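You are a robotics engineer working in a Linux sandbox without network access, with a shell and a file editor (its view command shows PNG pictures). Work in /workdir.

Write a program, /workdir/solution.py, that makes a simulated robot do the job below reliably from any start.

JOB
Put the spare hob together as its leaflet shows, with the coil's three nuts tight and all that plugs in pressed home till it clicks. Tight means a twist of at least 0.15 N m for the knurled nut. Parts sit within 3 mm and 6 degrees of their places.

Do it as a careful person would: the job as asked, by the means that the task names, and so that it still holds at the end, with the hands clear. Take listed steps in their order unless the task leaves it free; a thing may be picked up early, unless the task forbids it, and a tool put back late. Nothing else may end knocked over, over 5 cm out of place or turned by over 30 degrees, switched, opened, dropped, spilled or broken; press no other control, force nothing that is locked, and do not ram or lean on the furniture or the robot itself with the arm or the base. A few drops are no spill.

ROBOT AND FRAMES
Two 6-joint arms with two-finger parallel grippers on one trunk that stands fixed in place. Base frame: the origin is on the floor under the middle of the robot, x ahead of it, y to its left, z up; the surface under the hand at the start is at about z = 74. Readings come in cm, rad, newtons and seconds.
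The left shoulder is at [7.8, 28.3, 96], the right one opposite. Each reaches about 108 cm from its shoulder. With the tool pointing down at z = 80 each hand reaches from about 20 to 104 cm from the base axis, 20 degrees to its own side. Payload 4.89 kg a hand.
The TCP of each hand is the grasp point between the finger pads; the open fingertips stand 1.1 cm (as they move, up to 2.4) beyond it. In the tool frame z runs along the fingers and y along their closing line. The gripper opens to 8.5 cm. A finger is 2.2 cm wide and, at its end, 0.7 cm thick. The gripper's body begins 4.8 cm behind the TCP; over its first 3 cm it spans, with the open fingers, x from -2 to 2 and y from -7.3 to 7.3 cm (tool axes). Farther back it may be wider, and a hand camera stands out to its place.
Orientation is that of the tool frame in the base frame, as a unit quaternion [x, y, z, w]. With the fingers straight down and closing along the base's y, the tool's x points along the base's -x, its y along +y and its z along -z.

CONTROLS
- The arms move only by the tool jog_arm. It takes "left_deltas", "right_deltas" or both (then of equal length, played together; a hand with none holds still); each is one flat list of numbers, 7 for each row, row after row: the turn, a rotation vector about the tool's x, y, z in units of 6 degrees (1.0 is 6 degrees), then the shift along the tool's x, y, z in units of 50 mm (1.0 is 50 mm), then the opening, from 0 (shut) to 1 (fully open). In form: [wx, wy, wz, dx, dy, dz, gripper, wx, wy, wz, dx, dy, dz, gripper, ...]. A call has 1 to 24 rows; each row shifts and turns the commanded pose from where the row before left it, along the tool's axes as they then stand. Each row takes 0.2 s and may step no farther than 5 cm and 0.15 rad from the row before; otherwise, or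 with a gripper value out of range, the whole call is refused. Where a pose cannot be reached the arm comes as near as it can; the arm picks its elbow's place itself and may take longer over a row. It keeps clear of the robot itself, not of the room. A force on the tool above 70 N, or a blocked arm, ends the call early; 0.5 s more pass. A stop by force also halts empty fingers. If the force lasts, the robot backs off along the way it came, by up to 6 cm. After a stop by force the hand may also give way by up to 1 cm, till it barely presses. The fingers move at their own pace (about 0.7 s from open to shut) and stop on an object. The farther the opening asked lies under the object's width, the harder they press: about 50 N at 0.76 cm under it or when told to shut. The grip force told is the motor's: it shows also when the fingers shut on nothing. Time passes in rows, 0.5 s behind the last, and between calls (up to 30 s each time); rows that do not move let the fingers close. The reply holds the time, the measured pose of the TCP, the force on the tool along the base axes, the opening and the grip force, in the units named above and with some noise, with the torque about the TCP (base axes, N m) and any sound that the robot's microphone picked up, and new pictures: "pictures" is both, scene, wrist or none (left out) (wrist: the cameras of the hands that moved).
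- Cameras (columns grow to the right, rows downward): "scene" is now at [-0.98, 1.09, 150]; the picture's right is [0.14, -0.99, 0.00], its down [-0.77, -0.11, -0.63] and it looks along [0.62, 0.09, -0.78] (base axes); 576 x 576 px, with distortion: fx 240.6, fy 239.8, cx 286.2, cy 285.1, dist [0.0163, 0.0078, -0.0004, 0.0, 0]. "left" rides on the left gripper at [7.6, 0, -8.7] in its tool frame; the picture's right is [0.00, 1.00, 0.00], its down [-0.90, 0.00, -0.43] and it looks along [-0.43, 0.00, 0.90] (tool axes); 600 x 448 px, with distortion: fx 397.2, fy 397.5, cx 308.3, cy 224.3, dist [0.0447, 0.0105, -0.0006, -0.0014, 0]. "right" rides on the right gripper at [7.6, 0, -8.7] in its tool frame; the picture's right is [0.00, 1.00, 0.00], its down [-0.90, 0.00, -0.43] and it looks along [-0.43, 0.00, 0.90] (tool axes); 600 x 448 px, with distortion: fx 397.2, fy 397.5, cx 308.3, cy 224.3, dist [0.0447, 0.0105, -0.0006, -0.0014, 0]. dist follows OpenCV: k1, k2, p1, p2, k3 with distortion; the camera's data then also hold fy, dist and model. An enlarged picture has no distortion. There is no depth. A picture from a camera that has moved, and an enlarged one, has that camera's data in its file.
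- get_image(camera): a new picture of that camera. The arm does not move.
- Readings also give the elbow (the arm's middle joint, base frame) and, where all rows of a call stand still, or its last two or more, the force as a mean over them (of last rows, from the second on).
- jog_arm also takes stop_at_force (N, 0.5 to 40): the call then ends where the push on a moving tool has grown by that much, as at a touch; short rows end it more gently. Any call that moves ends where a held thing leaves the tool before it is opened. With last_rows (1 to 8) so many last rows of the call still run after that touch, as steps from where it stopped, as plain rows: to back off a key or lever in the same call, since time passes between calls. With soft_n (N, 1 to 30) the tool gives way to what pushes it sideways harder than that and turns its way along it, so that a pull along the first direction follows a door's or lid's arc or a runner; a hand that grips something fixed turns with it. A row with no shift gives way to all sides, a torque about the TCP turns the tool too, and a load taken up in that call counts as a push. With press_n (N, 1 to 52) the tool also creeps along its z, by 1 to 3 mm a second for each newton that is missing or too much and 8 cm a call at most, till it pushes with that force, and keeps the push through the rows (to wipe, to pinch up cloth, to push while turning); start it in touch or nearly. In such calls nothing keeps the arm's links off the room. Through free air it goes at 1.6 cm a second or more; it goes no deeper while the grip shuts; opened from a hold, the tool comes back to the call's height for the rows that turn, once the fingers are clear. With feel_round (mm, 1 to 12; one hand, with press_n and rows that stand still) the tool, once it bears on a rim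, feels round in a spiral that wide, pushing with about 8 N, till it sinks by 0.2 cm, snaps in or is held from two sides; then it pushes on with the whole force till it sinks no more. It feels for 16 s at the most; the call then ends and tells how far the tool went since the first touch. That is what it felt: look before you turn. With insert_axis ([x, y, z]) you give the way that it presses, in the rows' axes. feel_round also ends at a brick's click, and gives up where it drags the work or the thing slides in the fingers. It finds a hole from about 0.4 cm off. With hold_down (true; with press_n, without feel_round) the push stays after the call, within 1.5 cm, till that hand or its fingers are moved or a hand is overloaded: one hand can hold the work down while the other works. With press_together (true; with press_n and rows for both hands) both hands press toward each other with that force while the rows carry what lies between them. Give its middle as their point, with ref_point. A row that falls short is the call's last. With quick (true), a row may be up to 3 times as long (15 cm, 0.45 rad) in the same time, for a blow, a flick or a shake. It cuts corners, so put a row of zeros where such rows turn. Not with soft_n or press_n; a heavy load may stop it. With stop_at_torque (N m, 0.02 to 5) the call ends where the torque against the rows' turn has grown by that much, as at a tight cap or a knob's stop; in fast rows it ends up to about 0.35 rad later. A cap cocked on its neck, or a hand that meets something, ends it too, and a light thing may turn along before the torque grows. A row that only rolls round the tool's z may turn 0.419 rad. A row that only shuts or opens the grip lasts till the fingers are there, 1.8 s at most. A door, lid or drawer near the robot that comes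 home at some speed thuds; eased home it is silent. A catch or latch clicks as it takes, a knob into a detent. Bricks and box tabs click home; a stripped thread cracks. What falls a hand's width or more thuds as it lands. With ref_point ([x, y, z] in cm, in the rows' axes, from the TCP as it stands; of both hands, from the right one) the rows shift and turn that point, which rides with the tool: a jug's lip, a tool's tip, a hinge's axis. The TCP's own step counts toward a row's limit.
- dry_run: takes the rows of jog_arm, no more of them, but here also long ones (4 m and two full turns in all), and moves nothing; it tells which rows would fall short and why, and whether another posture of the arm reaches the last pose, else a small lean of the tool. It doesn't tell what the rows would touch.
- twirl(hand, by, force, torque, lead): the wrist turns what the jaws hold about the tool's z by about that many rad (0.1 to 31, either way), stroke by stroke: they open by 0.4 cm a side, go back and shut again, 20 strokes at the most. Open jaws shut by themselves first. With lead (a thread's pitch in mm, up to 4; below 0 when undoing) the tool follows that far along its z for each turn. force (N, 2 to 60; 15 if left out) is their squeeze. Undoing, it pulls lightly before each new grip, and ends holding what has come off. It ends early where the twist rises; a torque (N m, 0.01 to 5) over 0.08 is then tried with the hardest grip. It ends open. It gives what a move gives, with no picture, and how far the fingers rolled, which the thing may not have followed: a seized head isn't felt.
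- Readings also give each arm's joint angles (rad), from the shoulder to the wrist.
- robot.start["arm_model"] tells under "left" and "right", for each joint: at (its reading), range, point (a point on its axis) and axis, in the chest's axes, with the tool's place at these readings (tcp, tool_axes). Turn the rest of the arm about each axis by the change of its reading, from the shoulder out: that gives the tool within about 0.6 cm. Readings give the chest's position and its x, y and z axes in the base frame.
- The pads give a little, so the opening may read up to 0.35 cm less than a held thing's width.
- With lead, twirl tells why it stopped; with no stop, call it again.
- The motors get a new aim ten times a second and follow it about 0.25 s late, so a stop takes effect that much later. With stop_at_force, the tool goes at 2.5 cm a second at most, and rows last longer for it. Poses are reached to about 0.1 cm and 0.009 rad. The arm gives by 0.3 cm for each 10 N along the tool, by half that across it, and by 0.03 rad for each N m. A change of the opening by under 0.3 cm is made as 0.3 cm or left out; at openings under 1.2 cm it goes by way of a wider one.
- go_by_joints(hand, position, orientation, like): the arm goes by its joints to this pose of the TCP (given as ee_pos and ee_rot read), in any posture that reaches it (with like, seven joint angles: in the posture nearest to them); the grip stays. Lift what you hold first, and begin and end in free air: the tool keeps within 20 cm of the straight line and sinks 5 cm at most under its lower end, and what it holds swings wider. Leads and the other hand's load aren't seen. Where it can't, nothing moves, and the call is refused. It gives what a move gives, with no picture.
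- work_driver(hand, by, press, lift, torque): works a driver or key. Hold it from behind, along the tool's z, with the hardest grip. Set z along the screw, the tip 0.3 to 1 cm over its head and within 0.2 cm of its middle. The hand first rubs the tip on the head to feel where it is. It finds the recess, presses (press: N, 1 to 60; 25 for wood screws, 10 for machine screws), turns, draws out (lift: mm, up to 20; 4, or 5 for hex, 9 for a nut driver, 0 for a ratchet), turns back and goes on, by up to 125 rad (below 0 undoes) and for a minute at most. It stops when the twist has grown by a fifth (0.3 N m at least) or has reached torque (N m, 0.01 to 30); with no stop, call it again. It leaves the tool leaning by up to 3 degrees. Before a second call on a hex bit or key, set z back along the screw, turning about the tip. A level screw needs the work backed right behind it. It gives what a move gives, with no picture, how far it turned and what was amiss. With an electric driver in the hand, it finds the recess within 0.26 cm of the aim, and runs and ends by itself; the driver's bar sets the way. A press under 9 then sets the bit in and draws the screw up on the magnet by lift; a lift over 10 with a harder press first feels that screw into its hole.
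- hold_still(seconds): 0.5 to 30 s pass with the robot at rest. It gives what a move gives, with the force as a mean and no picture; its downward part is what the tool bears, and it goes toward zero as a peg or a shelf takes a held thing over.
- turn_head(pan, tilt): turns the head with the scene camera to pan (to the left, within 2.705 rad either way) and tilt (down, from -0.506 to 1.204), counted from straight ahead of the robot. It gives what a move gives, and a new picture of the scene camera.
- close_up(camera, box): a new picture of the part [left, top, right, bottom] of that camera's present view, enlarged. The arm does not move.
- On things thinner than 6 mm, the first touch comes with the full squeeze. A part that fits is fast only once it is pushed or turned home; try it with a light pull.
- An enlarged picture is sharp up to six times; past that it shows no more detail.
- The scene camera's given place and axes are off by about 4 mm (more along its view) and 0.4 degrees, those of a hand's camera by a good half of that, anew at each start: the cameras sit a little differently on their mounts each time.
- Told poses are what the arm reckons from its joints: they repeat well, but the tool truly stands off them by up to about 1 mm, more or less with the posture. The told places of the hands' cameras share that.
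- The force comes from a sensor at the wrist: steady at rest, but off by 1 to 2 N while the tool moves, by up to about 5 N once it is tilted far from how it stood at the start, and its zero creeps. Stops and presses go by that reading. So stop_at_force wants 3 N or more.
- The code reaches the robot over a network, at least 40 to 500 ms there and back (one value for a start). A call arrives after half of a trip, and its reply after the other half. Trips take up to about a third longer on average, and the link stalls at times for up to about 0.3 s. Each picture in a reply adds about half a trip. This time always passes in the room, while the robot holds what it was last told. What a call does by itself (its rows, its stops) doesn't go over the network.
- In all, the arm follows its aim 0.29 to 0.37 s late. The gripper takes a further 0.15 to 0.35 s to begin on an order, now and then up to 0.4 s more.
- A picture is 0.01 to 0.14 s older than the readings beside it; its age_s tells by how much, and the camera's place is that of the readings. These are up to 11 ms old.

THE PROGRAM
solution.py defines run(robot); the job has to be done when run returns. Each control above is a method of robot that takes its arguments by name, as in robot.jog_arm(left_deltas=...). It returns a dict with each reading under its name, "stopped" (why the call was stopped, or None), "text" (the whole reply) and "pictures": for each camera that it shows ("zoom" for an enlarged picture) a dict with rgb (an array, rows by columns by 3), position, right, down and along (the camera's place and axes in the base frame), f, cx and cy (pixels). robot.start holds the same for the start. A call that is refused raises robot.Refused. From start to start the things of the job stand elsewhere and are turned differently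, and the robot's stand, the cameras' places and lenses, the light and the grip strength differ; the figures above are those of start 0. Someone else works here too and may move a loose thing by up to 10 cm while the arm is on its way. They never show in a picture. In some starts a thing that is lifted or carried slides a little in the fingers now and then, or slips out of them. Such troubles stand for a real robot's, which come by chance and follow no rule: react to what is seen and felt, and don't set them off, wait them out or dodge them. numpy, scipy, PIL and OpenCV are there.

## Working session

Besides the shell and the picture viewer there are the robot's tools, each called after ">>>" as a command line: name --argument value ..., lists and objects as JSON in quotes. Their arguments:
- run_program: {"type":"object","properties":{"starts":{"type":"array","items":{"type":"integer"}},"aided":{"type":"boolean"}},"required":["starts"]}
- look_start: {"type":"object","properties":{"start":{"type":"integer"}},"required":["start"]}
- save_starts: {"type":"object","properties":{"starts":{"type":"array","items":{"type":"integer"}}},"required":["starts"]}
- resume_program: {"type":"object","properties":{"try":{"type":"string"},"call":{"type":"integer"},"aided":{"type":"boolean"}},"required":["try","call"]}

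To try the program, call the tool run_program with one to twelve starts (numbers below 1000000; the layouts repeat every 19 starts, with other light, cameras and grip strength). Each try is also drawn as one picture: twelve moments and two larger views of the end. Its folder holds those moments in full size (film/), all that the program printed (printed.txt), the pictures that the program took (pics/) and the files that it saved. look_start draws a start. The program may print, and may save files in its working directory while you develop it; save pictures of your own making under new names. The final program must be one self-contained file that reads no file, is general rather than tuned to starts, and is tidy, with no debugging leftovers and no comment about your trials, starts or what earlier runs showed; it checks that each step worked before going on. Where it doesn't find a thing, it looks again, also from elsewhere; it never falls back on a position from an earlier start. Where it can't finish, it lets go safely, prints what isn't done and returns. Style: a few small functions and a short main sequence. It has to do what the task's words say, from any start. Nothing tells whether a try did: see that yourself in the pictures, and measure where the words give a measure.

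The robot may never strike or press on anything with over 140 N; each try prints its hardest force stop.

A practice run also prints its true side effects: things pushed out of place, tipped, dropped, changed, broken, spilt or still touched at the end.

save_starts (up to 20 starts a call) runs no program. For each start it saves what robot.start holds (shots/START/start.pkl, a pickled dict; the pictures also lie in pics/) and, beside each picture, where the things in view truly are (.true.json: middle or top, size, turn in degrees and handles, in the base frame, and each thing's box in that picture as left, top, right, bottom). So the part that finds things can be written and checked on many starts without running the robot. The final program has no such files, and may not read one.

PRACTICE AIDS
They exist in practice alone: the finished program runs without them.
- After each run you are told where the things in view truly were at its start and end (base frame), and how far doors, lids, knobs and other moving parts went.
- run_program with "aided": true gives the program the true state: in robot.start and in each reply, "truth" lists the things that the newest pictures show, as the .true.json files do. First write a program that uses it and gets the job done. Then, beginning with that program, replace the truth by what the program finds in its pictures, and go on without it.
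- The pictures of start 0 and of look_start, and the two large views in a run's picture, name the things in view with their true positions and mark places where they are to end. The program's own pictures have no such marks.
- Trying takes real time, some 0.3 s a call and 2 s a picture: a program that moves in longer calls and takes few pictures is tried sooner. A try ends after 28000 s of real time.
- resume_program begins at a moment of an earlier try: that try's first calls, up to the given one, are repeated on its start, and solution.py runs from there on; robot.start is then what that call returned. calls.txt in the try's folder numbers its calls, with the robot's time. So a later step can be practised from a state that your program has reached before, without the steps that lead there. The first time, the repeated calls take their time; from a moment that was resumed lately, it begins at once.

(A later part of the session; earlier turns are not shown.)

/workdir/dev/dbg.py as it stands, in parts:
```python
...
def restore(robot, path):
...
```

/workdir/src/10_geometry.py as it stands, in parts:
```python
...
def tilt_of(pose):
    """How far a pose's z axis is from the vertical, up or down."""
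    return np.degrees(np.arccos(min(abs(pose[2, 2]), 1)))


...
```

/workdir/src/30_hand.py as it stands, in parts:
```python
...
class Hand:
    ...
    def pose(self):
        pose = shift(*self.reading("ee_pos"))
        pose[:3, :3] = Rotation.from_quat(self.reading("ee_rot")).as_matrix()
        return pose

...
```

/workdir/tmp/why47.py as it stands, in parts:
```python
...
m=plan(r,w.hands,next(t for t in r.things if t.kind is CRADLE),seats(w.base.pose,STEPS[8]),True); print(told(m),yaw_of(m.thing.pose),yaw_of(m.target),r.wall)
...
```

```bash
cd /workdir; cat src/60_work.py
```

```text
# ---------------------------------------------------------------- moving things

LIFTS = sorted(itertools.product((0, 2, 4, 7, 10, 14, 20), repeat=2), key=lambda pair: sum(pair) + max(pair))
LOOKOUTS = {-1: [(45, -35, 0, 0), (60, -35, 0, 12), (72, -35, 0, 25), (72, -8, 0, 25), (60, -8, 0, 12), (45, -8, 0, 0)],
            1: [(45, 20, 0, 0), (60, 20, 0, 12), (72, 20, 0, 25), (50, 24, 90, 35)]}


def in_hand(kind):
    """The slack of a held thing's pose, in the tool's axes."""
    return np.array([0.15, 0.05, 0.3, 1.5 * (kind in LARGE), 4, kind in LARGE])


def log(*words):
    pass


def shot(name, view, *things):
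    pass


class Worker:
    """Both hands and what they know of the room."""

    def __init__(self, robot):
        self.hands = [Hand(robot, "left", 1), Hand(robot, "right", -1)]
        self.room = Room()
        self.base = self.load = self.first_seen = None

    # ------------------------------------------------------------ getting about

    def free_ways(self, hand, target, margin):
        """The corners of ways on which a hand, and what it holds, keep a margin from everything."""
        points = hand_points(round(hand.opening, 1), 0, margin)
        if self.load:
            points = np.vstack([points, apply(inv(self.load.grip), self.load.thing.kind.shape.skin)])
        heights = cv2.dilate(np.float32(self.room.heights([self.load.thing] if self.load else [])), disc(3 * margin)) + 0.7
        for via, (first, last) in itertools.product(([], [flat(58, 10 * hand.sign, 95) @ DOWN]), LIFTS):
            corners = [shift(z=first) @ hand.pose, *via, shift(z=last) @ target]
            if all(clear(heights, hand, pose, points, 0) for start, end in zip(corners, corners[1:])
                   for pose in hand.way(start, end, 1.0)):
                yield corners[first == 0:] + [target] * (last > 0)

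    def travel(self, hand, target):
        """Take a hand to a pose, over whatever is in the way."""
        corners = next((way for margin in (0.9, 0.1) for way in self.free_ways(hand, target, margin)), None)
        if corners is None:
            raise Trouble(f"there is no free way for the {hand.side} hand")
        stopped = hand.move(*corners, stride=2.5 if self.load else 4.0)
        if stopped or norm(hand.pose[:3, 3] - target[:3, 3]) > 1:
            raise Trouble(f"the {hand.side} hand was held up on its way ({stopped})")

    def park(self, hand):
        if hand.pose[2, 3] < 96:
            self.travel(hand, PARKS[hand.sign])
        elif norm(hand.pose[:3, 3] - PARKS[hand.sign][:3, 3]) > 2:
            hand.move(PARKS[hand.sign])

    def use(self, hand):
        """Get the other hand out of the way."""
        self.park(self.hands[hand is self.hands[0]])

    def lower(self, hand, target, force):
        """Go straight to a pose, slowly at the end, unless something is in the way. Returns how far short it ended."""
        near = shift(z=0.8) @ target
        if hand.pose[2, 3] < near[2, 3] + 0.3 or not hand.move(near, stride=0.5, stop_at_force=force):
            hand.move(target, stride=0.2, stop_at_force=force)
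        return hand.pose[2, 3] - target[2, 3]

    # ------------------------------------------------------------ looking

    def survey(self, offset=0, wanted=None):
        """Look over the table from above, all of it or until a wanted kind has turned up."""
        for hand in self.hands[::-1]:
            self.use(hand)
            self.park(hand)
            hand.opening = WIDE
            along_wall = [(55, None, -90, 0), (78, None, -90, 0)] * (hand.sign > 0)
            for x, y, yaw, slant in LOOKOUTS[hand.sign] + along_wall:
                hand.move(eyeing([x - abs(offset), y + offset if y else self.room.wall - 12, 112], 0, yaw, slant))
                self.room.inspect(hand, bool(wanted))
                if wanted and not self.room.lacks(wanted):
                    return

    def go_round(self, point, kind):
        """Bring a camera to three sides of a point in turn. Gives the hand that carries it each time."""
        heights, points = self.room.heights(), hand_points(WIDE, 0.2, 1.5)
        for side in (0, 100, -100):
            poses = [(hand, eyeing([*point[:2], self.room.level + 1], 26 + 0.7 * kind.shape.radius, yaw, slant))
                     for yaw in (side, side / 2 + 15) for slant in (20, 10, 35, 45) for hand in self.hands]
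            hand, pose = next((entry for entry in poses if clear(heights, *entry, points)), (None, None))
            if hand:
                self.use(hand)
                hand.opening = WIDE
                self.travel(hand, pose)
                yield hand

    def look_round(self, kind, point):
        """Look for a thing that has been moved on the table."""
        for hand in self.go_round(point, kind):
            self.room.inspect(hand)
            if not self.room.lacks(kind):
                return

    def look_at_base(self, hand, *close):
        """A picture and enlarged parts of it, with the camera's place set right by how the base is seen."""
        views = [hand.look(), *map(hand.look, close)]
        pose, score = fit(views[:1], self.room.hob().shape, self.base.pose, np.array([1, 1, 0.3, 0.4, 0.4, 3]))
        for view in views * (score > 0.5):
            view.pose = self.base.pose @ inv(pose) @ view.pose
        return views

    def look_on_base(self, kind, carried, point, reach):
        """Take a dropped thing in if it is seen near a point of the base."""
        corners = np.r_[point[:2], self.room.level + 3] + CUBE * np.r_[[reach + kind.shape.radius] * 2, 1.5]
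        pairs = [self.look_at_base(hand, corners) for hand in self.go_round(point, kind)]
        for view in itertools.chain(*pairs):
            view.screens += self.room.screens(point)
        log("HUNT", kind.name, point, reach)
        things = self.room.spot([close for _, close in pairs], kind, carried, point, reach) if len(pairs) > 1 else []
        tinted = [(wide, colour_masks(wide)[1]) for wide, _ in pairs]
        for thing in things:
            thing.score = sorted(copy.copy(thing).weigh(*seen).score for seen in tinted)[len(tinted) // 2]
        thing = max(things, key=lambda thing: thing.score, default=Thing(kind, carried, 0))
        log("best", thing.score, thing.middle, thing.pose[2, 2])
        for view in itertools.chain(*pairs):
            shot("hunt", view, thing, Thing(kind, carried))
        if thing.score > 0.55:
            self.room.things = [other for other in self.room.things if other.kind is not kind or other.score > SURE]
            self.room.things.append(Thing(kind, thing.pose, 0.9))

    def hunt(self, kind, carried):
        """Look for a dropped thing: round where it fell, where something new shows on the base, then everywhere."""
        point, room = apply(carried, kind.shape.middle), self.room
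        near_base = norm((point - self.base.middle)[:2]) < 22 + kind.shape.radius
        self.look_round(kind, point)
        if room.lacks(kind) and near_base and kind not in LARGE:
            views = [self.look_at_base(hand)[0] for hand in self.go_round(self.base.middle, BASE)]
            for view in views:
                shot("novel", view, Thing(kind, carried))
            for place in room.novelties(views, self.base) if views else ():
                if room.lacks(kind):
                    self.look_on_base(kind, carried, place, 1 + kind.shape.radius / 2)
        if room.lacks(kind, 0.68) and kind not in LARGE:
            self.survey(0, kind)
        if room.lacks(kind, 0.68 + 0.07 * (kind in LARGE)) and near_base:
            self.look_on_base(kind, carried, point, 6)

    def look_again(self, thing):
        """Forget a thing and look for it anew, first where it was thought to be."""
        kind, room = thing.kind, self.room
        on_base = kind is not BASE and self.base.covers(thing.middle)
        room.things.remove(thing)
        room.missed.append(thing)
        if on_base:
            room.dropped.setdefault(kind, thing.pose)
            self.look_on_base(kind, thing.pose, thing.middle, 1.0)
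        else:
            self.look_round(kind, thing.middle)
        if kind is not BASE and room.lacks(kind, 0.68):
            self.hunt(kind, room.dropped.setdefault(kind, thing.pose))

    def find(self, kind):
        """The loose thing of a kind that is known best."""
        kind = CRADLE if kind is FUSE and not self.room.counts[FUSE] else kind
        for offset, least in ((6, 0.68), (-6, 0.68), (None, 0.62)):
            found = [thing for thing in self.room.things if thing.kind is kind and thing.seat is None and thing.score > least]
            if found:
                return max(found, key=lambda thing: thing.score)
            if offset:
                self.survey(offset, kind)
        raise Trouble(f"the {kind.name} is nowhere to be seen")

    def strays(self):
        """The loose things that lie on the base."""
        return [thing for thing in self.room.things
                if thing.seat is None and thing is not self.base and self.base.covers(thing.middle)]

    def close_look(self, hand, thing, margin=0.0):
        """An enlarged picture of a thing, with its neighbours noted as what may hide it."""
        points = np.vstack(thing.hulls())
        view = hand.look(np.vstack([points + margin * corner for corner in CUBE]))
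        view.screens += self.room.screens(thing.middle, [thing])
        return view

    def sight(self, hand, thing):
        """Look again at a thing under the hand. Returns whether it lies as it was thought to."""
        view, kind = self.close_look(hand, thing, 0.5), thing.kind
        turned = [nudged(thing.pose, np.r_[np.zeros(5), yaw]) for yaw in range(-12, 13, 4)]
        coarse, _ = search([view], kind.shape, turned, 1.2)[0]
        pose, score = max((fit([view], kind.shape, start) for start in (thing.pose, coarse)), key=score_of)
        log("sight", kind.name, score, (pose - thing.pose)[:2, 3], wrapped(yaw_of(pose) - yaw_of(thing.pose)))
        shot("sight", view, Thing(kind, pose))
        if kind in self.room.dropped and kind not in LARGE:
            level = self.room.level + BOARD * (thing in self.strays())
            other, rival = locate([view], kind, [shift(z=level) @ rest for rest in kind.rests()], thing.middle, 1.0)
            log("rival", rival, other[2, 2], pose[2, 2])
            if rival > max(score + 0.06, 0.55) and not (kind in HOLES and abs(other[2, :3] @ pose[2, :3]) > 0.99):
                thing.pose = other
                return False
        if score < (0.48 if kind is COVER else 0.55):
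            raise Trouble(f"the {kind.name} is not where it was")
        flipped = kind in HOLES and wrong_way_up(view, kind, pose)
        thing.score = max(thing.score, score)
        thing.pose = pose @ shift(*2 * kind.shape.middle) @ turn(X * 180) if flipped else pose
        return not flipped

    def sight_grip(self, move):
        """Note how a thing sits between the fingers while it still rests where it was, and how that looks."""
        hand, thing = move.hand, move.thing
        view = self.close_look(hand, thing, 0.5)
        pose, score = fit([view], thing.kind.shape, thing.pose, ON_TABLE * [1, 1, 0, 0, 0, thing.kind in LARGE])
        log("gripped", score, (pose - thing.pose)[:2, 3], wrapped(yaw_of(pose) - yaw_of(thing.pose)))
        shot("gripped", view, Thing(thing.kind, pose))
        thing.pose = pose if score > 0.5 else thing.pose
        self.load = move._replace(grip=inv(thing.pose) @ hand.pose)
        self.first_seen, _ = fit([view.within(hand.pose)], thing.kind.shape, inv(self.load.grip), in_hand(thing.kind))

    def sight_load(self):
        """See whether the held thing has slid or sagged between the fingers, and allow for it."""
        hand, kind, before = self.load.hand, self.load.thing.kind, self.first_seen
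        points = apply(hand.pose @ before, kind.shape.skin)
        view = hand.look(np.vstack([points + 0.5 * corner - 0.5 * Z for corner in CUBE])).within(hand.pose)
        slides = [-way * hand.pose[2, :3] for way in (0, 0.3, 0.6, 0.9)]
        slides += [way * before[:3, 0] for way in (-0.3, 0.3) if kind is FUSE]
        fits = [fit([view], kind.shape, shift(*slide) @ before, in_hand(kind)) for slide in slides]
        seen, score = fits[np.argmax([score for _, score in fits] - 0.1 * norm(slides, axis=1))]
        change = norm(apply(seen, kind.shape.skin) - apply(before, kind.shape.skin), axis=1).max()
        log("held", score, change, (seen - before)[:3, 3], turn_of(seen @ inv(before)))
        shot("held", view, Thing(kind, seen))
        if score < 0.45:
            raise Trouble(f"the {kind.name} has twisted in the fingers")
        if change > 0.24:
            self.load, self.first_seen = self.load._replace(grip=self.load.grip @ before @ inv(seen)), seen

    def sight_base(self, hand, seat):
        """Find the base, with all that is on it, so that a seat on it is placed as this hand sees it from here."""
        view, base, hob = hand.look(), self.base, self.room.hob()
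        if self.load:
            view.screens += [(hand.pose @ inv(self.load.grip), self.load.thing.kind.shape.solids)]
        slack = np.array([1, 1, 0.15, 0.4, 0.4, 5])
        pose, score = fit([view], hob.shape, base.pose, slack)
        if score < 0.55:
            moved, _ = locate([view], hob, [shift(z=self.room.level)], base.middle, 12)
            pose, score = max((pose, score), fit([view], hob.shape, moved, slack), key=score_of)
        log("base", score, (pose - base.pose)[:3, 3], turn_of(pose @ inv(base.pose)))
        shot("base", view, Thing(hob, pose))
        if score < 0.45:
            raise Trouble("the base is not where it was")
        spot = view.ground(view.project(apply(pose, seat[:3, 3])), self.room.level + seat[2, 3])
        base.pose = flat(*spot, yaw_of(pose)) @ shift(*-seat[:3, 3])
        for thing in self.room.things:
            thing.pose = thing.pose if thing.seat is None else base.pose @ thing.seat

    def in_place(self, hand, thing):
        """Whether a part that has just been let go is seen in its seat."""
        hand.grip(WIDE)
        self.sight_base(hand, thing.seat)
        view = self.close_look(hand, thing)
        pose, score = fit([view], thing.kind.shape, thing.pose)
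        log("review", score, (pose - thing.pose)[:2, 3], wrapped(yaw_of(pose) - yaw_of(thing.pose)))
        shot("review", view, Thing(thing.kind, pose))
        return score > 0.55 and norm((pose - thing.pose)[:2, 3]) < 0.3

    # ------------------------------------------------------------ handling

    def check_grip(self, move):
        if not -0.4 < move.hand.gap - move.width < 0.3:
            raise Slip(f"the hand does not hold the {move.thing.kind.name}")

    def take(self, move):
        hand, thing = move.hand, move.thing
        hand.settle(shift(z=3) @ thing.pose @ move.grip)
        short = self.lower(hand, thing.pose @ move.grip, 6)
        if short > 0.25:
            raise Trouble(f"the fingers met something at the {thing.kind.name}")
        if move.play:
            hand.grip(move.width - (0.25 if thing.kind in (CRADLE, FUSE) else 0.8))
            log("grip", short, hand.gap, move.width, hand.reading("gripper_force"))
            self.check_grip(move)

    def let_go(self, move):
        move.hand.grip(move.width + 2 * max(move.play, 0.25))
        move.hand.move(shift(z=4) @ move.hand.pose, stride=1.5)
        self.load = None

    def drag(self, move):
        """Slide a thing over the table, with the side that is gripped just clear of it."""
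        hand, thing, up = move.hand, move.thing, shift(z=0.3 * (move.play > 0))
        hand.move(up @ hand.pose)
        hand.jog([up @ pose @ move.grip for pose in dragged_through(thing.pose, move.target)], stop_at_force=25)
        hand.move(inv(up) @ hand.pose)
        reached = hand.pose @ inv(move.grip)
        thing.pose = flat(*reached[:2, 3], self.room.level, yaw_of(reached))
        self.let_go(move)

    def carry(self, target):
        """Bring the load to just over a pose. Returns how high over it the load is clear of everything."""
        hand, thing = self.load.hand, self.load.thing
        under = apply(target, thing.kind.shape.skin)
        rise = (cv2.dilate(np.float32(self.room.heights([thing])), disc(2))[cells_of(under)] - under[:, 2]).max()
        self.travel(hand, shift(z=rise + 1.2) @ target @ self.load.grip)
        self.check_grip(self.load)
        return rise

    def put_down(self, target):
        self.carry(target)
        move = self.load
        log("put", self.lower(move.hand, shift(z=-0.4) @ target @ move.grip, 4), move.hand.reading("force"))
        move.thing.pose = target
        self.let_go(move)

    def put_back(self):
        """Put the load where it came from, or on a free spot if that was on the base."""
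        hand, thing, grip, width = self.load[:4]
        planner = Planner(self.room, self.hands, thing)
        spots = [pose for rest in thing.kind.rests() if thing in self.strays() for pose in planner.spots(rest)
                 if (pose @ grip)[2, 2] < -0.47 and planner.fits(hand, pose @ grip, width, LEEWAYS[2])]
        self.put_down([*spots, thing.pose][0])

    def push(self, hand, force):
        """Push down with a force, and ease off again. A hard push starts from the arm's own springing."""
        way = hand.give()
        if force > 40:
            hand.move(shift(*12 * way) @ hand.pose, stride=0.2)
        if not hand.move(shift(*(16 + 1.2 * force) * way) @ hand.pose, stride=0.2, stop_at_force=min(force, 38)):
            hand.move(shift(*-(16 + 1.2 * force + 12 * (force > 40)) * way) @ hand.pose, stride=0.5)

    def press_home(self, hand, most=50):
        """Push harder and harder until something clicks. Returns whether it did."""
        for force in (12, 24, 38, 50):
            if force <= most and not hand.clicked:
                self.push(hand, force)
                log("pushed", force, hand.pose[2, 3], hand.clicked)
        return hand.clicked

    def rub(self, hand):
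        """Bear down on the load and move it round a small circle, so that it slips off any ledge."""
        start = hand.pose
        borne = shift(*10 * hand.give()) @ start
        hand.move(borne, *(shift(*point) @ borne for point in circle(0, 0, 0, 0.4)[:, :3]), borne, start, stride=0.3)

    def bear_down(self, hand, kind, tool, most):
        """Lower the load and push it, with so much force at most. Returns whether the hand has come down to its pose."""
        short = self.lower(hand, tool, 5)
        log("lowered", short, hand.reading("force"), bool(hand.reply["stopped"]))
        if kind is COIL and short < 0.8:
            self.rub(hand)
            log("rubbed", self.lower(hand, tool, 5))
        if kind in CLICKING and short < 1:
            self.press_home(hand, most)
        else:
            self.push(hand, 5 if kind is NUT else 9)
        log("depth", (hand.pose - tool)[:3, 3], hand.reading("torque"))
        return hand.pose[2, 3] < tool[2, 3] + 0.28

    def thread(self, hand, kind, tool):
        """Lower the load onto its pegs or pins, feeling round for them if need be. Returns whether they went in."""
        if self.bear_down(hand, kind, tool, 38) and kind not in CLICKING or hand.clicked:
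            return True
        if kind is FUSE:
            return hand.pose[2, 3] < tool[2, 3] + 0.5
        hand.jog([hand.pose] * 2, press_n=8, feel_round=3, insert_axis=(-hand.pose[2, :3]).tolist())
        log("felt", (hand.pose - tool)[:3, 3])
        return self.bear_down(hand, kind, shift(*(hand.pose - tool)[:2, 3]) @ tool, 50) or hand.clicked

    def press_on(self, thing):
        """Press a part home with the shut fingertips."""
        hand = self.hands[0]
        tool = min((thing.pose @ tips @ shift(z=-fingertip(0)) for tips, _, _ in holds(CLICKING[thing.kind], 0, ACROSS)),
                   key=lambda pose: abs(wrapped(yaw_of(pose) + 30)))
        self.use(hand)
        hand.grip(0)
        self.travel(hand, shift(z=4) @ tool)
        self.sight_base(hand, thing.seat)
        tool = shift(*(apply(thing.pose, CLICKING[thing.kind]) - tool[:3, 3])[:2]) @ tool
        hand.settle(shift(z=1.5) @ tool)
        log("tips", self.lower(hand, tool, 5))
        hand.clicked = False
        clicked = self.press_home(hand)
        hand.move(shift(z=5) @ tool, stride=1.5)
        return clicked

    def tighten(self, hand, tool):
        """Run a nut down its post. Returns whether it is tight."""
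        for height in (0.3, 0.1, 0.1, 0.1, 0.1, 0.1):
            stopped = hand.order("twirl", hand=hand.side, by=16, lead=1.0, torque=0.25)
            log("twirl", hand.pose[2, 3] - tool[2, 3], hand.reading("force"), hand.gap)
            if stopped and height > 0.1 and hand.pose[2, 3] > tool[2, 3] + 0.33:
                self.let_go(self.load)
                raise Stuck("a nut binds before it is down")
            if stopped:
                return "twist" in stopped
            hand.opening = hand.gap
            hand.move(shift(z=tool[2, 3] + height - hand.pose[2, 3]) @ hand.pose, stride=0.2, stop_at_force=5)
        return False

    def set_on(self, seat):
        """Bring the load over its seat and lower it onto what is to hold it. Returns the tool pose in which it is home."""
        hand, kind = self.load.hand, self.load.thing.kind
        lookout = shift(-13 * (kind is COVER)) @ seat
        hand.clicked = False
        for _ in range(4):
            rise = self.carry(self.base.pose @ lookout)
            self.sight_load()
            self.sight_base(hand, seat)
            tool = self.base.pose @ seat @ self.load.grip
            if norm((hand.pose - self.base.pose @ lookout @ self.load.grip)[:2, 3]) < 1.5:
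                if kind is COVER:
                    hand.move(shift(z=rise + 1.2) @ tool, stride=2.0)
                    self.lower(hand, shift(z=2.4) @ tool, 5)
                hand.settle(shift(z=2.3 if kind is COVER else rise + 0.5) @ tool)
                log("aim", (hand.pose - tool)[:2, 3], turn_of(hand.pose @ inv(tool)))
                if self.thread(hand, kind, shift(z=0.6 * (kind is NUT)) @ tool):
                    return tool
                hand.move(shift(z=rise + 1.2) @ tool, stride=1.0)
        raise Trouble(f"the {kind.name} does not go on")

    def seat(self, target):
        """Put the load on the base, make it fast and check that it is."""
        move, seat = self.load, inv(self.base.pose) @ target
        hand, thing, tool = move.hand, move.thing, self.set_on(seat)
        fast = self.tighten(hand, tool) if thing.kind is NUT else hand.clicked
        log("seated", fast, hand.pose[2, 3] - tool[2, 3])
        thing.pose = self.base.pose @ seat
        thing.settle(seat)
        self.let_go(move)
        if not fast and (thing.kind is NUT or not self.in_place(hand, thing)
                         or thing.kind in CLICKING and not self.press_on(thing)):
            raise Trouble(f"the {thing.kind.name} does not sit right")

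    def perform(self, move):
        """Make one move. Returns whether it was made: it is not when a closer look calls for another plan."""
        hand, thing = move.hand, move.thing
        log("MOVE", hand.side, thing.kind.name, move.use, move.play, thing.middle, move.target[:2, 3])
        self.use(hand)
        hand.opening = min(move.width + 2 * move.play, WIDE)
        self.travel(hand, hover(thing.pose @ move.grip))
        if not self.sight(hand, thing):
            return False
        self.take(move)
        if move.use == DRAG:
            self.drag(move)
            return True
        if thing.kind is CRADLE:
            self.room.things.append(Thing(CRADLE, thing.pose))
            thing.kind, self.room.counts[FUSE] = FUSE, 1
        self.sight_grip(move)
        hand.move(shift(z=1.5) @ hand.pose, stride=0.5)
        (self.seat if move.use == SEAT else self.put_down)(move.target)
        return True

    def recover(self, move, trouble):
        """Put back what is still held, or else look for the thing anew."""
        hand, thing = move.hand, move.thing
        self.room.shunned.append(thing.pose @ move.grip)
        if self.load and not isinstance(trouble, Slip):
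            with contextlib.suppress(Slip):
                return self.put_back()
        carried = hand.pose @ inv(self.load.grip) if self.load else None
        self.let_go(move)
        if carried is None:
            return self.look_again(thing)
        self.room.things.remove(thing)
        self.room.dropped[thing.kind] = carried
        return self.hunt(thing.kind, carried)

    def attempt(self, move):
        """Make a move, or else recover from what went wrong in it. Returns whether it was made."""
        try:
            return self.perform(move)
        except Trouble as trouble:
            print(f"Trying again: {trouble}.")
            log("TROUBLE", trouble, move.hand.pose[:3, 3])
            self.recover(move, trouble)
            return False

    def prepare(self):
        """Find the things, and pull the base within reach."""
        for hand in self.hands:
            log("calibrated", hand.calibrate())
        self.survey()
        log("room", [(t.kind.name, *t.middle[:2].round().tolist(), round(float(t.score), 2)) for t in self.room.things])
        for _ in range(8):
            self.base = self.find(BASE)
            if beyond_reach(self.base.pose) < 0.3:
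                return self.base.settle(UPRIGHT)
            self.attempt(plan(self.room, self.hands, self.base, nearer(self.base, self.find(COVER)), False))
        raise Trouble("the base would not come within reach")

    def next_move(self, thing, step):
        """The next move for a step's part or for one that has to come off the base. None if there is no way."""
        due = thing.kind is step[0] or thing.kind is CRADLE
        goals = seats(self.base.pose, step) if due else Planner(self.room, self.hands, thing).spots(UPRIGHT)
        try:
            return plan(self.room, self.hands, thing, goals, due)
        except Trouble as trouble:
            print(f"Looking again: {trouble}.")
            log("NO PLAN", trouble, thing.middle, thing.pose[2, :3])
            return None

    def install(self, step):
        """Do one step of the leaflet. What has fallen on the base is taken off it first."""
        kind, self.room.shunned = step[0], []
        for _ in range(16):
            thing = next(iter(self.strays()), None) or self.find(kind)
            goal = next(filter(thing.sits_in, seats(self.base.pose, step)), None)
            if goal is not None and thing.kind is kind and kind not in (*CLICKING, NUT):
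                return thing.settle(inv(self.base.pose) @ goal)
            move = self.next_move(thing, step)
            if not move:
                self.room.shunned = []
                self.look_again(thing)
            elif self.attempt(move) and move.use == SEAT:
                return
        raise Trouble(f"the {kind.name} would not go to its place")

    def retire(self):
        """Put down what is held, where it came from or else where it is, and take both hands away."""
        with contextlib.suppress(Trouble):
            if self.load:
                self.put_back()
        with contextlib.suppress(Trouble):
            if self.load:
                self.lower(self.load.hand, shift(z=self.room.level - self.load.hand.pose[2, 3]) @ self.load.hand.pose, 4)
                self.let_go(self.load)
        self.load = None
        for hand in sorted(self.hands, key=lambda hand: hand.pose[2, 3]):
            try:
                self.park(hand)
            except Trouble:
                hand.move(shift(z=12) @ hand.pose, stop_at_force=15)
```

```bash
cd /workdir; cat src/70_main.py; for f in dev/dbg.py dev/e1.py dev/e2.py dev/st.py dev/off.py dev/ed.py dev/lg.sh dev/mont.py tmp/why47.py; do echo "#### $f"; cat $f; done; ls runs | tail -30; nproc
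```

```text
def run(robot):
    worker, to_do = Worker(robot), list(STEPS)
    try:
        worker.prepare()
        while to_do:
            worker.install(to_do[0])
            to_do.pop(0)
        print("The hob is put together.")
    except (Trouble, Stuck, robot.Refused) as trouble:
        print(f"Stopped: {trouble}. Not put in: {', '.join(step[0].name for step in to_do)}.")
    worker.retire()
#### dev/dbg.py

# ---- debugging helpers
import pickle, os, time as _time
np.set_printoptions(precision=2, suppress=True, linewidth=170)
_n = [0]; TRUTH = []
def log(*words):
    with open('log.txt', 'a') as f: print(*[f'{w:.2f}' if isinstance(w, (float, np.floating)) else w for w in words], file=f)
def shot(name, view, *things):
    _n[0] += 1
    im = (255 * (np.clip(view.rgb[:, :, ::-1], 0, 255) / 255.) ** .75).astype(np.uint8).copy()
    for t in things:
        for u in view.outline(t.kind.shape, t.pose)[1]: cv2.circle(im, tuple((u * 16).astype(int)), 13, (255, 0, 255), -1, cv2.LINE_AA, 4)
    cv2.imwrite(f's{_n[0]:03}_{name}.jpg', im)
    pickle.dump(dict(pose=view.pose, f=view.f, centre=view.centre, png=cv2.imencode('.png', view.rgb.astype(np.uint8))[1], screens=view.screens, things=[(t.kind.name, t.pose) for t in things]), open(f's{_n[0]:03}_{name}.pkl', 'wb'))
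    log(f'  [s{_n[0]:03}]')
KN = {k.name: k for k in SMALL + LARGE + [FUSE]}
def loadroom(s):
    th, bare, known, wall, front = pickle.load(open(f'/workdir/tmp/room{s}.pkl', 'rb'))
    room = Room(); room.bare, room.known, room.wall, room.front = bare, known, wall, front
    room.things = [Thing(CRADLE, p @ shift(z=.88), sc) if n == 'cradle' else Thing(KN[n], p, sc) for n, p, sc in th]
    return room

class Spy:
    """counts calls, logs unusual reply lines"""
    def __init__(s, robot, n=0): s.r, s.n, s.start, s.Refused = robot, n, robot.start, robot.Refused
    def __getattr__(s, name):
        def call(**kw):
            rep = getattr(s.r, name)(**kw); s.n += 1
            if rep.get('truth'): TRUTH.append(rep['truth']); del TRUTH[:-3]
            if name != 'close_up':
                odd = [l for l in rep['text'].split('\n') if l and not l.startswith(('time', 'left_', 'right_', 'chest', 'head pan', 'left joints', 'right joints')) and 'by as much as was asked' not in l and not l.startswith('stops so far')]
                if odd: log(f'   #{s.n}', name, ' / '.join(odd)[:330])
            return rep
        return call
def dump(w, tag):
    r = w.room
    d = dict(n=w.hands[0].robot.n, room={k: v for k, v in r.__dict__.items() if k not in ('things', 'counts', 'spot', 'dropped', 'missed')}, dropped={k.name: p for k, p in r.dropped.items()}, counts={k.name: v for k, v in r.counts.items()},
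             things=[{**t.__dict__, 'kind': t.kind.name} for t in r.things],
             hands=[{k: v for k, v in h.__dict__.items() if k != 'robot'} for h in w.hands])
    for h in d['hands']: h['reply'] = {k: v for k, v in h['reply'].items() if k != 'pictures'}
    import gzip; pickle.dump(d, gzip.open(f'state_{tag}.pkl', 'wb', 1)); log(f'== state {tag} at call {d["n"]}')
def restore(robot, path):
    import gzip; d = pickle.load(gzip.open(path, 'rb'))
    spy = Spy(robot, d['n']); spy.start = dict(robot.start, pictures={h['side']: h['lens'] for h in d['hands']})
    w = Worker(spy); w.room.__dict__.update(d['room']); w.room.counts = {KN[k]: v for k, v in d['counts'].items()}
    w.room.dropped = {KN[k]: np.eye(4) if isinstance(d['dropped'], list) else d['dropped'][k] for k in d.get('dropped', [])}
    for t in d['things']:
        th = Thing(None, None); th.__dict__.update(t); th.kind = KN[t['kind']]; w.room.things.append(th)
    for h, e in zip(w.hands, d['hands']): h.__dict__.update(e)
    w.base = next(t for t in w.room.things if t.kind is BASE); w.base.settle(UPRIGHT)
    return w
#### dev/e1.py

FROM = None
ONLY = range(19)
DROPS = 0
GROUPS = None
def run(robot):
    t0 = _time.time()
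    if FROM: w = restore(robot, f'/workdir/runs/{FROM[0]}/state_{FROM[1]}.pkl')
    else: w = Worker(Spy(robot))
    rng = np.random.default_rng(int(robot.start['left_joint angles'][1] * 1e4 + robot.start['pictures']['left']['f'] * 100) if not FROM else 1)
    due = [False]; real = w.set_on
    def set_on(seat):
        if due[0]:
            due[0] = False; hand = w.load.hand; kind = w.load.thing.kind; big = kind in LARGE
            spot = w.base.pose @ seat
            if rng.random() < .5:
                spot[:2, 3] = spot[:2, 3] + rng.uniform(-3, 3, 2) if big else apply(w.base.pose, [rng.uniform(-15, 6), rng.uniform(-11, 11), 0])[:2]
                spot[2, 3] = 75.1; high, tilt = 80, 0
            else:
                spot = w.load.thing.pose.copy(); high, tilt = rng.uniform(78, 82), rng.uniform(0, 40) * (not big)
            w.carry(spot); hand.move(shift(z=max(0, high - kind.bottom(hand.pose @ inv(w.load.grip)))) @ hand.pose @ turn(Y * tilt))
            hand.grip(hand.gap + 1.5); raise Slip('test drop')
        return real(seat)
    w.set_on = set_on
    def truth(kind):
        word = kind.name.split()[-1] if kind is not RED_CAP else 'sensor'
        log('TRUTH', {(t['name'], *t['centre'], t.get('yaw'), t.get('tilt')) for ts in TRUTH for t in ts if word in t['name']})
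    spot = w.room.spot
    def told_spot(views, kind, *more):
        truth(kind); return spot(views, kind, *more)
    w.room.spot = told_spot
    hunt = w.hunt
    def told_hunt(kind, pose):
        c = _time.process_time(); hunt(kind, pose); truth(kind)
        log('HUNTED', round(_time.process_time() - c), [(*t.middle.round(1).tolist(), t.pose[2, :3].round(1).tolist(), round(float(t.score), 2)) for t in w.room.things if t.kind is kind and t.seat is None])
    w.hunt = told_hunt
    i = -1; only, drops = ONLY, DROPS
    try:
        if not FROM: w.prepare()
        if GROUPS: only, drops = GROUPS(w)
        if drops: w.tighten = lambda hand, tool: [hand.order("twirl", hand=hand.side, by=4, lead=1.0, torque=0.25)] and True
        for i, step in enumerate(STEPS):
            if FROM and i < FROM[1] or i not in only: continue
            dump(w, i); log('real', round(_time.time() - t0), 'cpu', round(_time.process_time()))
            due[0] = rng.random() < drops
            w.install(step)
        dump(w, 19); print('ALL DONE')
    except (Trouble, Stuck) as e: print('GAVE UP', i, e); log('GAVE UP', i, e); dump(w, 'end')
    except robot.Refused as e: print('REFUSED', i, e); log('REFUSED', i, e)
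    w.retire()
#### dev/e2.py

# natural runs with logs: the real run(), with state dumps
_run, _install, _hunt = run, Worker.install, Worker.hunt
def run(robot):
    global _t0; _t0 = _time.time()
    _run(Spy(robot))
def _told_install(w, step):
    dump(w, next(i for i, s in enumerate(STEPS) if s is step)); log('real', round(_time.time() - _t0), 'cpu', round(_time.process_time()))
    try: _install(w, step)
    except Exception as e: log('GAVE UP', e); dump(w, 'end'); raise
def _told_hunt(w, kind, pose):
    c = _time.process_time(); _hunt(w, kind, pose)
    log('HUNTED', round(_time.process_time() - c), [(*t.middle.round(1).tolist(), t.pose[2, :3].round(1).tolist(), round(float(t.score), 2)) for t in w.room.things if t.kind is kind and t.seat is None])
Worker.install, Worker.hunt = _told_install, _told_hunt
#### dev/st.py
# offline: loadstate(run, step) -> Worker with a dummy robot
exec(open('/workdir/dev/t_plan.py').read().split("if __name__")[0])
_src=open('/workdir/dev/dbg.py').read()
exec(_src[_src.index('class Spy'):])
class _R:
    start={}; Refused=Exception
def loadstate(run,step): return restore(_R(),glob.glob(f'/workdir/runs/{run}*/state_{step}.pkl')[0])
def told(m): return f"{m.hand.side[0].upper()}{['D','>','='][m.use]}{m.thing.kind.name[:5]} play{m.play} ({m.target[0,3]:.0f},{m.target[1,3]:.0f},up{m.target[2,2]:.0f}) tilt {tilt_of(m.thing.pose@m.grip):.0f}/{tilt_of(m.target@m.grip):.0f}"
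#### dev/off.py
import sys,glob,pickle,os,time,json
for f in sorted(glob.glob('/workdir/src/*.py')): exec(compile(open(f).read(),f,'exec'))
np.set_printoptions(precision=3,suppress=True,linewidth=170)
def mkview(d,mount=np.eye(4)):
    T=d['told']; v=View(dict(f=d['f'],cx=d['centre'][0],cy=d['centre'][1],rgb=d['rgb']),T@mount,[(d['tool'],fingers(d['gap']))])
    v.tool,v.gap,v.side,v.name=d['tool'],d['gap'],d['side'],d['name']; return v
def sweep(s): return [mkview(d) for d in pickle.load(open(sorted(glob.glob(f'/workdir/runs/*_start{s}/sweep.pkl'))[-1],'rb'))]
def draw(v,items=(),gamma=.75,text=None):
    im=(255*(np.clip(v.rgb[:,:,::-1],0,255)/255.)**gamma).astype(np.uint8).copy()
    for sh,T in items:
        for u in v.outline(sh,T)[1]: cv2.circle(im,tuple((u*16).astype(int)),13,(255,0,255),-1,cv2.LINE_AA,4)
    cv2.putText(im,text or getattr(v,'name',''),(4,14),0,.45,(0,255,255),1)
    return im
def save(ims,cols=3,sc=1,f='/workdir/tmp/a.png'):
    H=max(i.shape[0] for i in ims);W=max(i.shape[1] for i in ims);rows=(len(ims)+cols-1)//cols
    M=np.zeros((H*rows,W*cols,3),np.uint8)
    for k,i in enumerate(ims): M[k//cols*H:k//cols*H+i.shape[0],k%cols*W:k%cols*W+i.shape[1]]=i if i.ndim==3 else i[...,None]
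    cv2.imwrite(f,cv2.resize(M,None,fx=sc,fy=sc,interpolation=cv2.INTER_AREA))

class FakeHand:
    """replays one recorded lookout"""
    def __init__(s,d):
        s.d=d; s.pose=d['tool']; s.gap=d['gap']; s.side=d['side']; s.big=None; s.zooms=0
    def look(s,points=None):
        d=s.d; v=mkview(d,d['mount'])
        if points is None: return v
        s.zooms+=1
        if s.big is None:
            K=3; s.f=d['f']*K; s.c=(d['centre']+.5)*K-.5
            H,W=d['rgb'].shape[:2]; s.big=cv2.resize(d['rgb'],None,fx=K,fy=K,interpolation=cv2.INTER_CUBIC)
            for f,c,png in d['tiles']:
                im=cv2.imdecode(png,1); k=s.f/f
                M=np.array([[k,0,s.c[0]-k*c[0]],[0,k,s.c[1]-k*c[1]]])
                cv2.warpAffine(im,M,(W*K,H*K),s.big,cv2.INTER_CUBIC,cv2.BORDER_TRANSPARENT)
        px=v.project(points); size=v.size
        low=np.clip(px.min(0)-15,0,size-100); high=np.clip(px.max(0)+15,low+100,size)
        l,h=(low*3).astype(int),(high*3).astype(int)
        e=dict(d); e['rgb']=s.big[l[1]:h[1],l[0]:h[0]]; k=min(600/(h-l)[0],600/(h-l)[1])
        e['rgb']=cv2.resize(e['rgb'],None,fx=k,fy=k,interpolation=cv2.INTER_CUBIC if k>1 else cv2.INTER_AREA)
        e['f']=s.f*k; e['centre']=(s.c-l+.5)*k-.5
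        return mkview(e,d['mount'])
def recs(s): return pickle.load(open(f'/workdir/runs/009_start{s}/sweep.pkl','rb'))
def truth(s):
    d=json.load(open(f'/workdir/shots/{s}/pics/000_scene.true.json'))
    return d if isinstance(d,list) else d['things']
def loadshot(f):
    d=pickle.load(open(f,'rb')); T=d['pose']
    v=View(dict(right=T[:3,0],down=T[:3,1],along=T[:3,2],position=T[:3,3],f=d['f'],cx=d['centre'][0],cy=d['centre'][1],rgb=cv2.imdecode(d['png'],1)),T,d['screens'])
    v.things=d['things']; v.name=os.path.basename(f)[:-4]; return v
def kind_of(solids): return next((k for k in SMALL+LARGE if len(k.shape.solids)==len(solids) and np.allclose(k.shape.solids[0][2],solids[0][2]) and np.allclose(k.shape.solids[0][1],solids[0][1])),None)
#### dev/ed.py
def sub(f,a,b,n=1):
    f='/workdir/'+f; s=open(f).read(); assert s.count(a)==n,(f,a,s.count(a)); open(f,'w').write(s.replace(a,b))
def between(f,a,b,new):
    """replace from the start of a up to (not including) b"""
    f='/workdir/'+f; s=open(f).read(); i=s.index(a); j=s.index(b,i) if b else len(s); open(f,'w').write(s[:i]+new+s[j:])
#### dev/lg.sh
# compact view of a log: lg.sh run [from-pattern] [grep -v pattern]
awk -v p="${2:-.}" '$0~p{f=1} f' runs/$1*/log.txt | tr '\n' '|' | sed 's/|  \[s/ [s/g; s/  */ /g; s/\[ /[/g; s/ \]/]/g' | tr '|' '\n' | grep -Ev "${3:-^zzz}" | cut -c1-${4:-330}
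#### dev/mont.py
import sys,cv2,numpy as np
# usage: mont.py out cols scale files...
out,cols,sc=sys.argv[1],int(sys.argv[2]),float(sys.argv[3])
ims=[]
for f in sys.argv[4:]:
    im=cv2.imread(f)
    if im is None: print('missing',f); continue
    im=cv2.resize(im,None,fx=sc,fy=sc,interpolation=cv2.INTER_AREA if sc<1 else cv2.INTER_CUBIC)
    im=(255*(im/255.)**0.75).astype(np.uint8)
    cv2.putText(im,f.split('/')[-1][:-4],(4,14),0,0.45,(0,255,255),1); ims.append(im)
H=max(i.shape[0] for i in ims);W=max(i.shape[1] for i in ims)
rows=(len(ims)+cols-1)//cols
M=np.zeros((H*rows,W*cols,3),np.uint8)
for k,i in enumerate(ims): M[k//cols*H:k//cols*H+i.shape[0],k%cols*W:k%cols*W+i.shape[1]]=i
cv2.imwrite(out,M)
#### tmp/why47.py
exec(open('/workdir/dev/st.py').read())
w=loadstate('030_start47',8); r=w.room
h=r.heights(); im=np.clip((h-74)*28,0,255).astype(np.uint8); im=cv2.cvtColor(im,cv2.COLOR_GRAY2BGR)
cov=next(t for t in r.things if t.kind is COVER)
m=plan(r,w.hands,next(t for t in r.things if t.kind is CRADLE),seats(w.base.pose,STEPS[8]),True); print(told(m),yaw_of(m.thing.pose),yaw_of(m.target),r.wall)
ps=dragged_through(m.thing.pose,m.target); print(len(ps))
for k,p in enumerate(ps):
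    if k in(0,12,len(ps)-1):
        c=apply(p,np.array([[11.9,10,0],[-11.9,10,0],[-11.9,-10,0],[11.9,-10,0]])); cv2.polylines(im,[np.int32((c[:,1::-1]-CORNER[::-1])/CELL)],True,(0,0,255) if k==12 else (0,255,0))
        print(k,(p@m.grip)[:3,3],(p@m.grip)[:3,2],posture(1,p@m.grip))
cv2.imwrite('/workdir/tmp/a.png',cv2.resize(im[250:600,380:740][::-1,::-1],None,fx=1.6,fy=1.6))
022_start35
022_start36
022_start56
023_start38
023_start39
023_start40
023_start41
023_start42
023_start43
023_start44
023_start45
024_start39
025_start39
026_start43
026_start44
027_start39
027_start44
028_start43
029_start38
029_start39
029_start40
029_start41
030_start46
030_start47
030_start48
030_start49
030_start50
030_start51
030_start52
030_start53
2
```

```bash
cd /workdir; cat > dev/st.py <<'EOF'
# offline: loadstate(run, step) -> Worker with a dummy robot
exec(open('/workdir/dev/t_plan.py').read().split("if __name__")[0])
_src=open('/workdir/dev/dbg.py').read()
exec(_src[_src.index('class Spy'):])
class _R:
    start={f'{s}_{k}':v for s in ('left','right') for k,v in (('ee_pos',[0,0,0]),('ee_rot',[0,0,0,1]))}; Refused=Exception
def loadstate(run,step): return restore(_R(),glob.glob(f'/workdir/runs/{run}*/state_{step}.pkl')[0])
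def told(m): return f"{m.hand.side[0].upper()}{['D','>','='][m.use]}{m.thing.kind.name[:5]} play{m.play} ({m.target[0,3]:.0f},{m.target[1,3]:.0f},up{m.target[2,2]:.0f}) tilt {tilt_of(m.thing.pose@m.grip):.0f}/{tilt_of(m.target@m.grip):.0f}"
EOF
python3 tmp/why47.py; bash dev/lg.sh 030_start47 "state 8 " "^zzz" 260 | head -50; cat dev/t_plan.py
```

```text
LDcover play0.6 (90,36,up1) tilt 17/17 16.947240002301374 -15.000000000000002 59.10000000000001
13
0 [99.89  38.015 82.852] [ 0.283  0.073 -0.956] (array([[ 82.361,  48.051, 103.08 ],
       [ 83.48 ,  35.401, 103.08 ],
       [ 93.046,  36.247, 105.976]]), np.float64(80.970059947937))
12 [98.081 26.588 82.852] [ 0.282 -0.076 -0.956] (array([[ 81.66 ,  41.138, 103.134],
       [ 81.633,  28.438, 103.134],
       [ 91.252,  28.418, 105.976]]), np.float64(104.2544096211767))
== state 8 at call 428
real 1051 cpu 101
MOVE left cover 0 0.60 [88.08 42.75 80.65] [90. 36.]
sight cover 0.76 [0.02 -0.02] 0.14 [s055]
grip 0.02 2.15 2.23 42.80
 #438 jog_arm stopped in row 13 (left hand): the force on the tool passed its limit at 70 N (the readings are from after the stop); the commanded pose is now the measured one
MOVE left fuse in its cradle 2 0.35 [70.81 47.84 74.76] [76.72 13.36]
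sight fuse in its cradle 0.86 [-0.12 -0.11] -0.16 [s056]
grip 0.06 0.63 0.64 53.60
gripped 0.79 [0.07 0.08] 0.00 [s057]
held 0.89 0.07 [0.06 -0. -0.03] [0. 0.17 0.] [s058]
base 0.74 [-0.03 -0.04 0.05] [-0.02 0.33 -0.02] [s059]
aim [0.02 0.02] [0. -0.11 0.14]
lowered 0.46 [0.1, -0.6, -1.1] True
pushed 12 79.12 False
 #458 jog_arm heard: snap
pushed 24 78.86 True
depth [0.01 -0.06 0.03] [0.13, 0.04, 0.03]
seated True 0.03
== state 9 at call 460
real 1120 cpu 103
MOVE left spacer 2 0.60 [64.32 -23.41 75.4] [89.59 13.33]
sight spacer 0.91 [0.13 -0.09] 1.08 [s060]
grip 0.04 1.55 1.60 39.70
gripped 0.79 [-0. 0.03] 0.00 [s061]
held 0.86 0.03 [-0.01 -0. 0.02] [-0. 0.15 0.] [s062]
base 0.70 [0.1 -0.03 0.05] [-0.12 0.12 0.05] [s063]
aim [0.02 0.06] [-0.12 0.11 0.07]
lowered 0.02 [0.5, -0.5, 0.2] False
depth [0.05 -0.01 0.02] [0.15, 0.03, 0.03]
seated False 0.02
base 0.73 [-0.02 -0.01 0.01] [-0.05 0.03 0.02] [s064]
review 0.87 [0.08 -0.01] 1.60 [s065]
== state 10 at call 484
real 1156 cpu 104
MOVE left spacer 2 0.60 [67. -17.03 75.4] [77.58 20.78]
sight spacer 0.91 [0.16 -0.07] 0.84 [s066]
grip -0.02 1.58 1.60 48.30
gripped 0.81 [-0.05 0.06] 0.00 [s067]
held 0.84 0.01 [0.01 -0. -0.01] [-0. 0.06 0.] [s068]
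base 0.78 [-0. 0.02 -0.] [-0.03 0.28 0.01] [s069]
aim [-0.07 0.06] [-0.23 0.12 -0.01]
lowered 0.01 [0.8, 0.1, -0.5] False
depth [0.05 -0.03 0.] [0.02, 0.07, 0.03]
seated False 0.00
base 0.79 [-0.01 -0.01 0.] [0.05 0.05 0.09] [s070]
review 0.90 [0.05 -0.05] -0.50 [s071]
== state 11 at call 507
real 1188 cpu 106
MOVE right spacer 2 0.60 [75.32 -24.42 75.4] [77.62 5.79]
exec(open('/workdir/dev/off.py').read())
KN={k.name:k for k in SMALL+LARGE}
def loadroom(s):
    th,bare,known,wall,front=pickle.load(open(f'/workdir/tmp/room{s}.pkl','rb'))
    room=Room(); room.bare,room.known,room.wall,room.front=bare,known,wall,front
    room.things=[Thing(CRADLE,p@shift(z=.88),sc) if n=='cradle' else Thing(KN[n],p,sc) for n,p,sc in th]
    return room
class H:
    def __init__(s,side,sign): s.side,s.sign=side,sign
def why(room,hands,thing,poses):
    P=Planner(room,hands,thing); res=collections.Counter(); best=None
    for pose in poses:
      for grip,width,use in P.grips(pose,pose,0):
        tool=pose@grip; h=hands[0]; arm=posture(h.sign,shift(z=5)@tool)
        if not arm: res['reach']+=1; continue
        if abs(arm[1])>168: res['roll']+=1; continue
        b=(posture(h.sign,tool)[0][:,None]+7.5*BALL).reshape(-1,3); d=b[:,2]-P.heights[cells_of(b)]
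        if d.min()<0: res['ball']+=1; continue
        loc=hand_points(width,*LEEWAYS[-1]); pts=apply(tool,loc); d=pts[:,2]-P.heights[cells_of(pts)]
        if d.min()>0: res['ok']+=1; continue
        res['hand']+=1
        if best is None or (d<0).sum()<best[0]: k=d.argmin(); best=((d<0).sum(),d.min().round(2),loc[k].round(1).tolist(),pts[k].round(1).tolist())
    return dict(res),best
if __name__=='__main__':
  for s in map(int,sys.argv[1:]):
    room=loadroom(s); hands=[H('left',1),H('right',-1)]; t0=time.time(); out=[]
    base=next(t for t in room.things if t.kind is BASE)
    def bring(thing,goals,seating):
        for _ in range(7):
            t1=time.time()
            try: m=plan(room,hands,thing,goals,seating)
            except Trouble as e: out.append(f'\n  FAIL {thing.kind.name} {thing.middle.round(0)} pick {why(room,hands,thing,[thing.pose])} seat {why(room,hands,thing,goals)}\n'); break
            if m.use<SEAT or m.play<.5 or m.hand.sign<0:
                out.append(f"{m.hand.side[0].upper()}{'=' if m.use==SEAT else '>'}{m.thing.kind.name[:4]}{'' if m.play>.5 else '!'}{('D' if m.play else 'HOOK') if m.use==DRAG else ''}"+('' if m.use==SEAT else f"({m.target[0,3]:.0f},{m.target[1,3]:.0f}{','+str(round(yaw_of(m.target))) if m.thing.kind is COVER else ''})")+(f"{tilt_of(m.thing.pose@m.grip):.0f}/{tilt_of(m.target@m.grip):.0f}" if tilt_of(m.thing.pose@m.grip)>1 else '')+(f'[{time.time()-t1:.0f}s]' if time.time()-t1>3 else ''))
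            m.thing.pose=m.target
            if m.thing is thing and any(m.target is g for g in goals): return
        thing.pose=goals[0]
    g=beyond_reach(base.pose)
    if g>0: bring(base,nearer(base,next(t for t in room.things if t.kind is COVER)),False)
    for step in STEPS:
        thing=max((t for t in room.things if t.kind is (CRADLE if step[0] is FUSE else step[0]) and t.seat is None),key=lambda t:t.score)
        if thing.kind is CRADLE: left=Thing(CRADLE,thing.pose); left.seat=1
        bring(thing,seats(base.pose,step),True); thing.seat=1
        if thing.kind is CRADLE: thing.kind=FUSE; room.things.append(left)
    print(s,f'{time.time()-t0:.0f}s',' '.join(out),flush=True)
```

```bash
cd /workdir; sed -n 428,446p runs/030_start47/calls.txt | cut -c1-260; ls runs/030_start47 | grep -v '^s[0-9]' | head -40; ls runs/030_start47/film; grep -n "cover" runs/030_start47/log.txt | cut -c1-200
```

```text
428 677.6 s jog_arm
429 683.9 s jog_arm
430 685.2 s jog_arm
431 685.4 s close_up
432 687.1 s jog_arm
433 688.1 s jog_arm
434 690.0 s jog_arm
435 691.9 s jog_arm
436 693.8 s jog_arm
437 694.8 s jog_arm
438 700.6 s jog_arm
439 701.7 s jog_arm
440 703.5 s jog_arm
441 705.0 s jog_arm
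442 708.1 s jog_arm
443 708.2 s close_up
444 710.0 s jog_arm
445 711.8 s jog_arm
446 713.5 s jog_arm
calls.txt
film
film.png
log.txt
pics
printed.txt
solution.py
state_0.pkl
state_1.pkl
state_10.pkl
state_11.pkl
state_12.pkl
state_13.pkl
state_14.pkl
state_15.pkl
state_16.pkl
state_17.pkl
state_18.pkl
state_2.pkl
state_3.pkl
state_4.pkl
state_5.pkl
state_6.pkl
state_7.pkl
state_8.pkl
state_9.pkl
00_0s.png
01_48s.png
02_94s.png
03_158s.png
04_260s.png
05_401s.png
06_560s.png
07_729s.png
08_906s.png
09_1158s.png
10_1502s.png
11_1759s.png
3:room [('nut', 71.0, -26.0, 0.85), ('red cap', 65.0, -8.0, 0.82), ('capacitor', 84.0, -23.0, 0.8), ('capacitor', 81.0, -29.0, 0.83), ('heat sink', 55.0, -30.0, 0.78), ('spacer', 75.0, -24.0, 0.89), (
230:MOVE left cover 0 0.60 [88.08 42.75 80.65] [90. 36.]
231:sight cover 0.76 [ 0.02 -0.02] 0.14
434:MOVE left cover 0 0.60 [89.88 36.49 80.65] [84. 38.]
435:sight cover 0.39 [ 0.4  -0.74] 4.86
437:TROUBLE the cover is not where it was [98.23 27.51 87.55]
438:MOVE left cover 0 0.60 [92.29 35.46 80.65] [92. 42.]
439:sight cover 0.84 [-0.01 -0.04] 0.13
444:MOVE left cover 0 0.60 [92.92 36.58 80.65] [92. 42.]
445:sight cover 0.87 [ 0.01 -0.08] 0.18
450:MOVE left cover 0 0.60 [92.99 37.12 80.65] [92. 42.]
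451:sight cover 0.77 [-0.03 -0.05] 0.34
454:MOVE left cover 2 0.60 [91.97 41.96 80.65] [79.72 13.25]
455:sight cover 0.89 [-0.12  0.  ] 0.63
```

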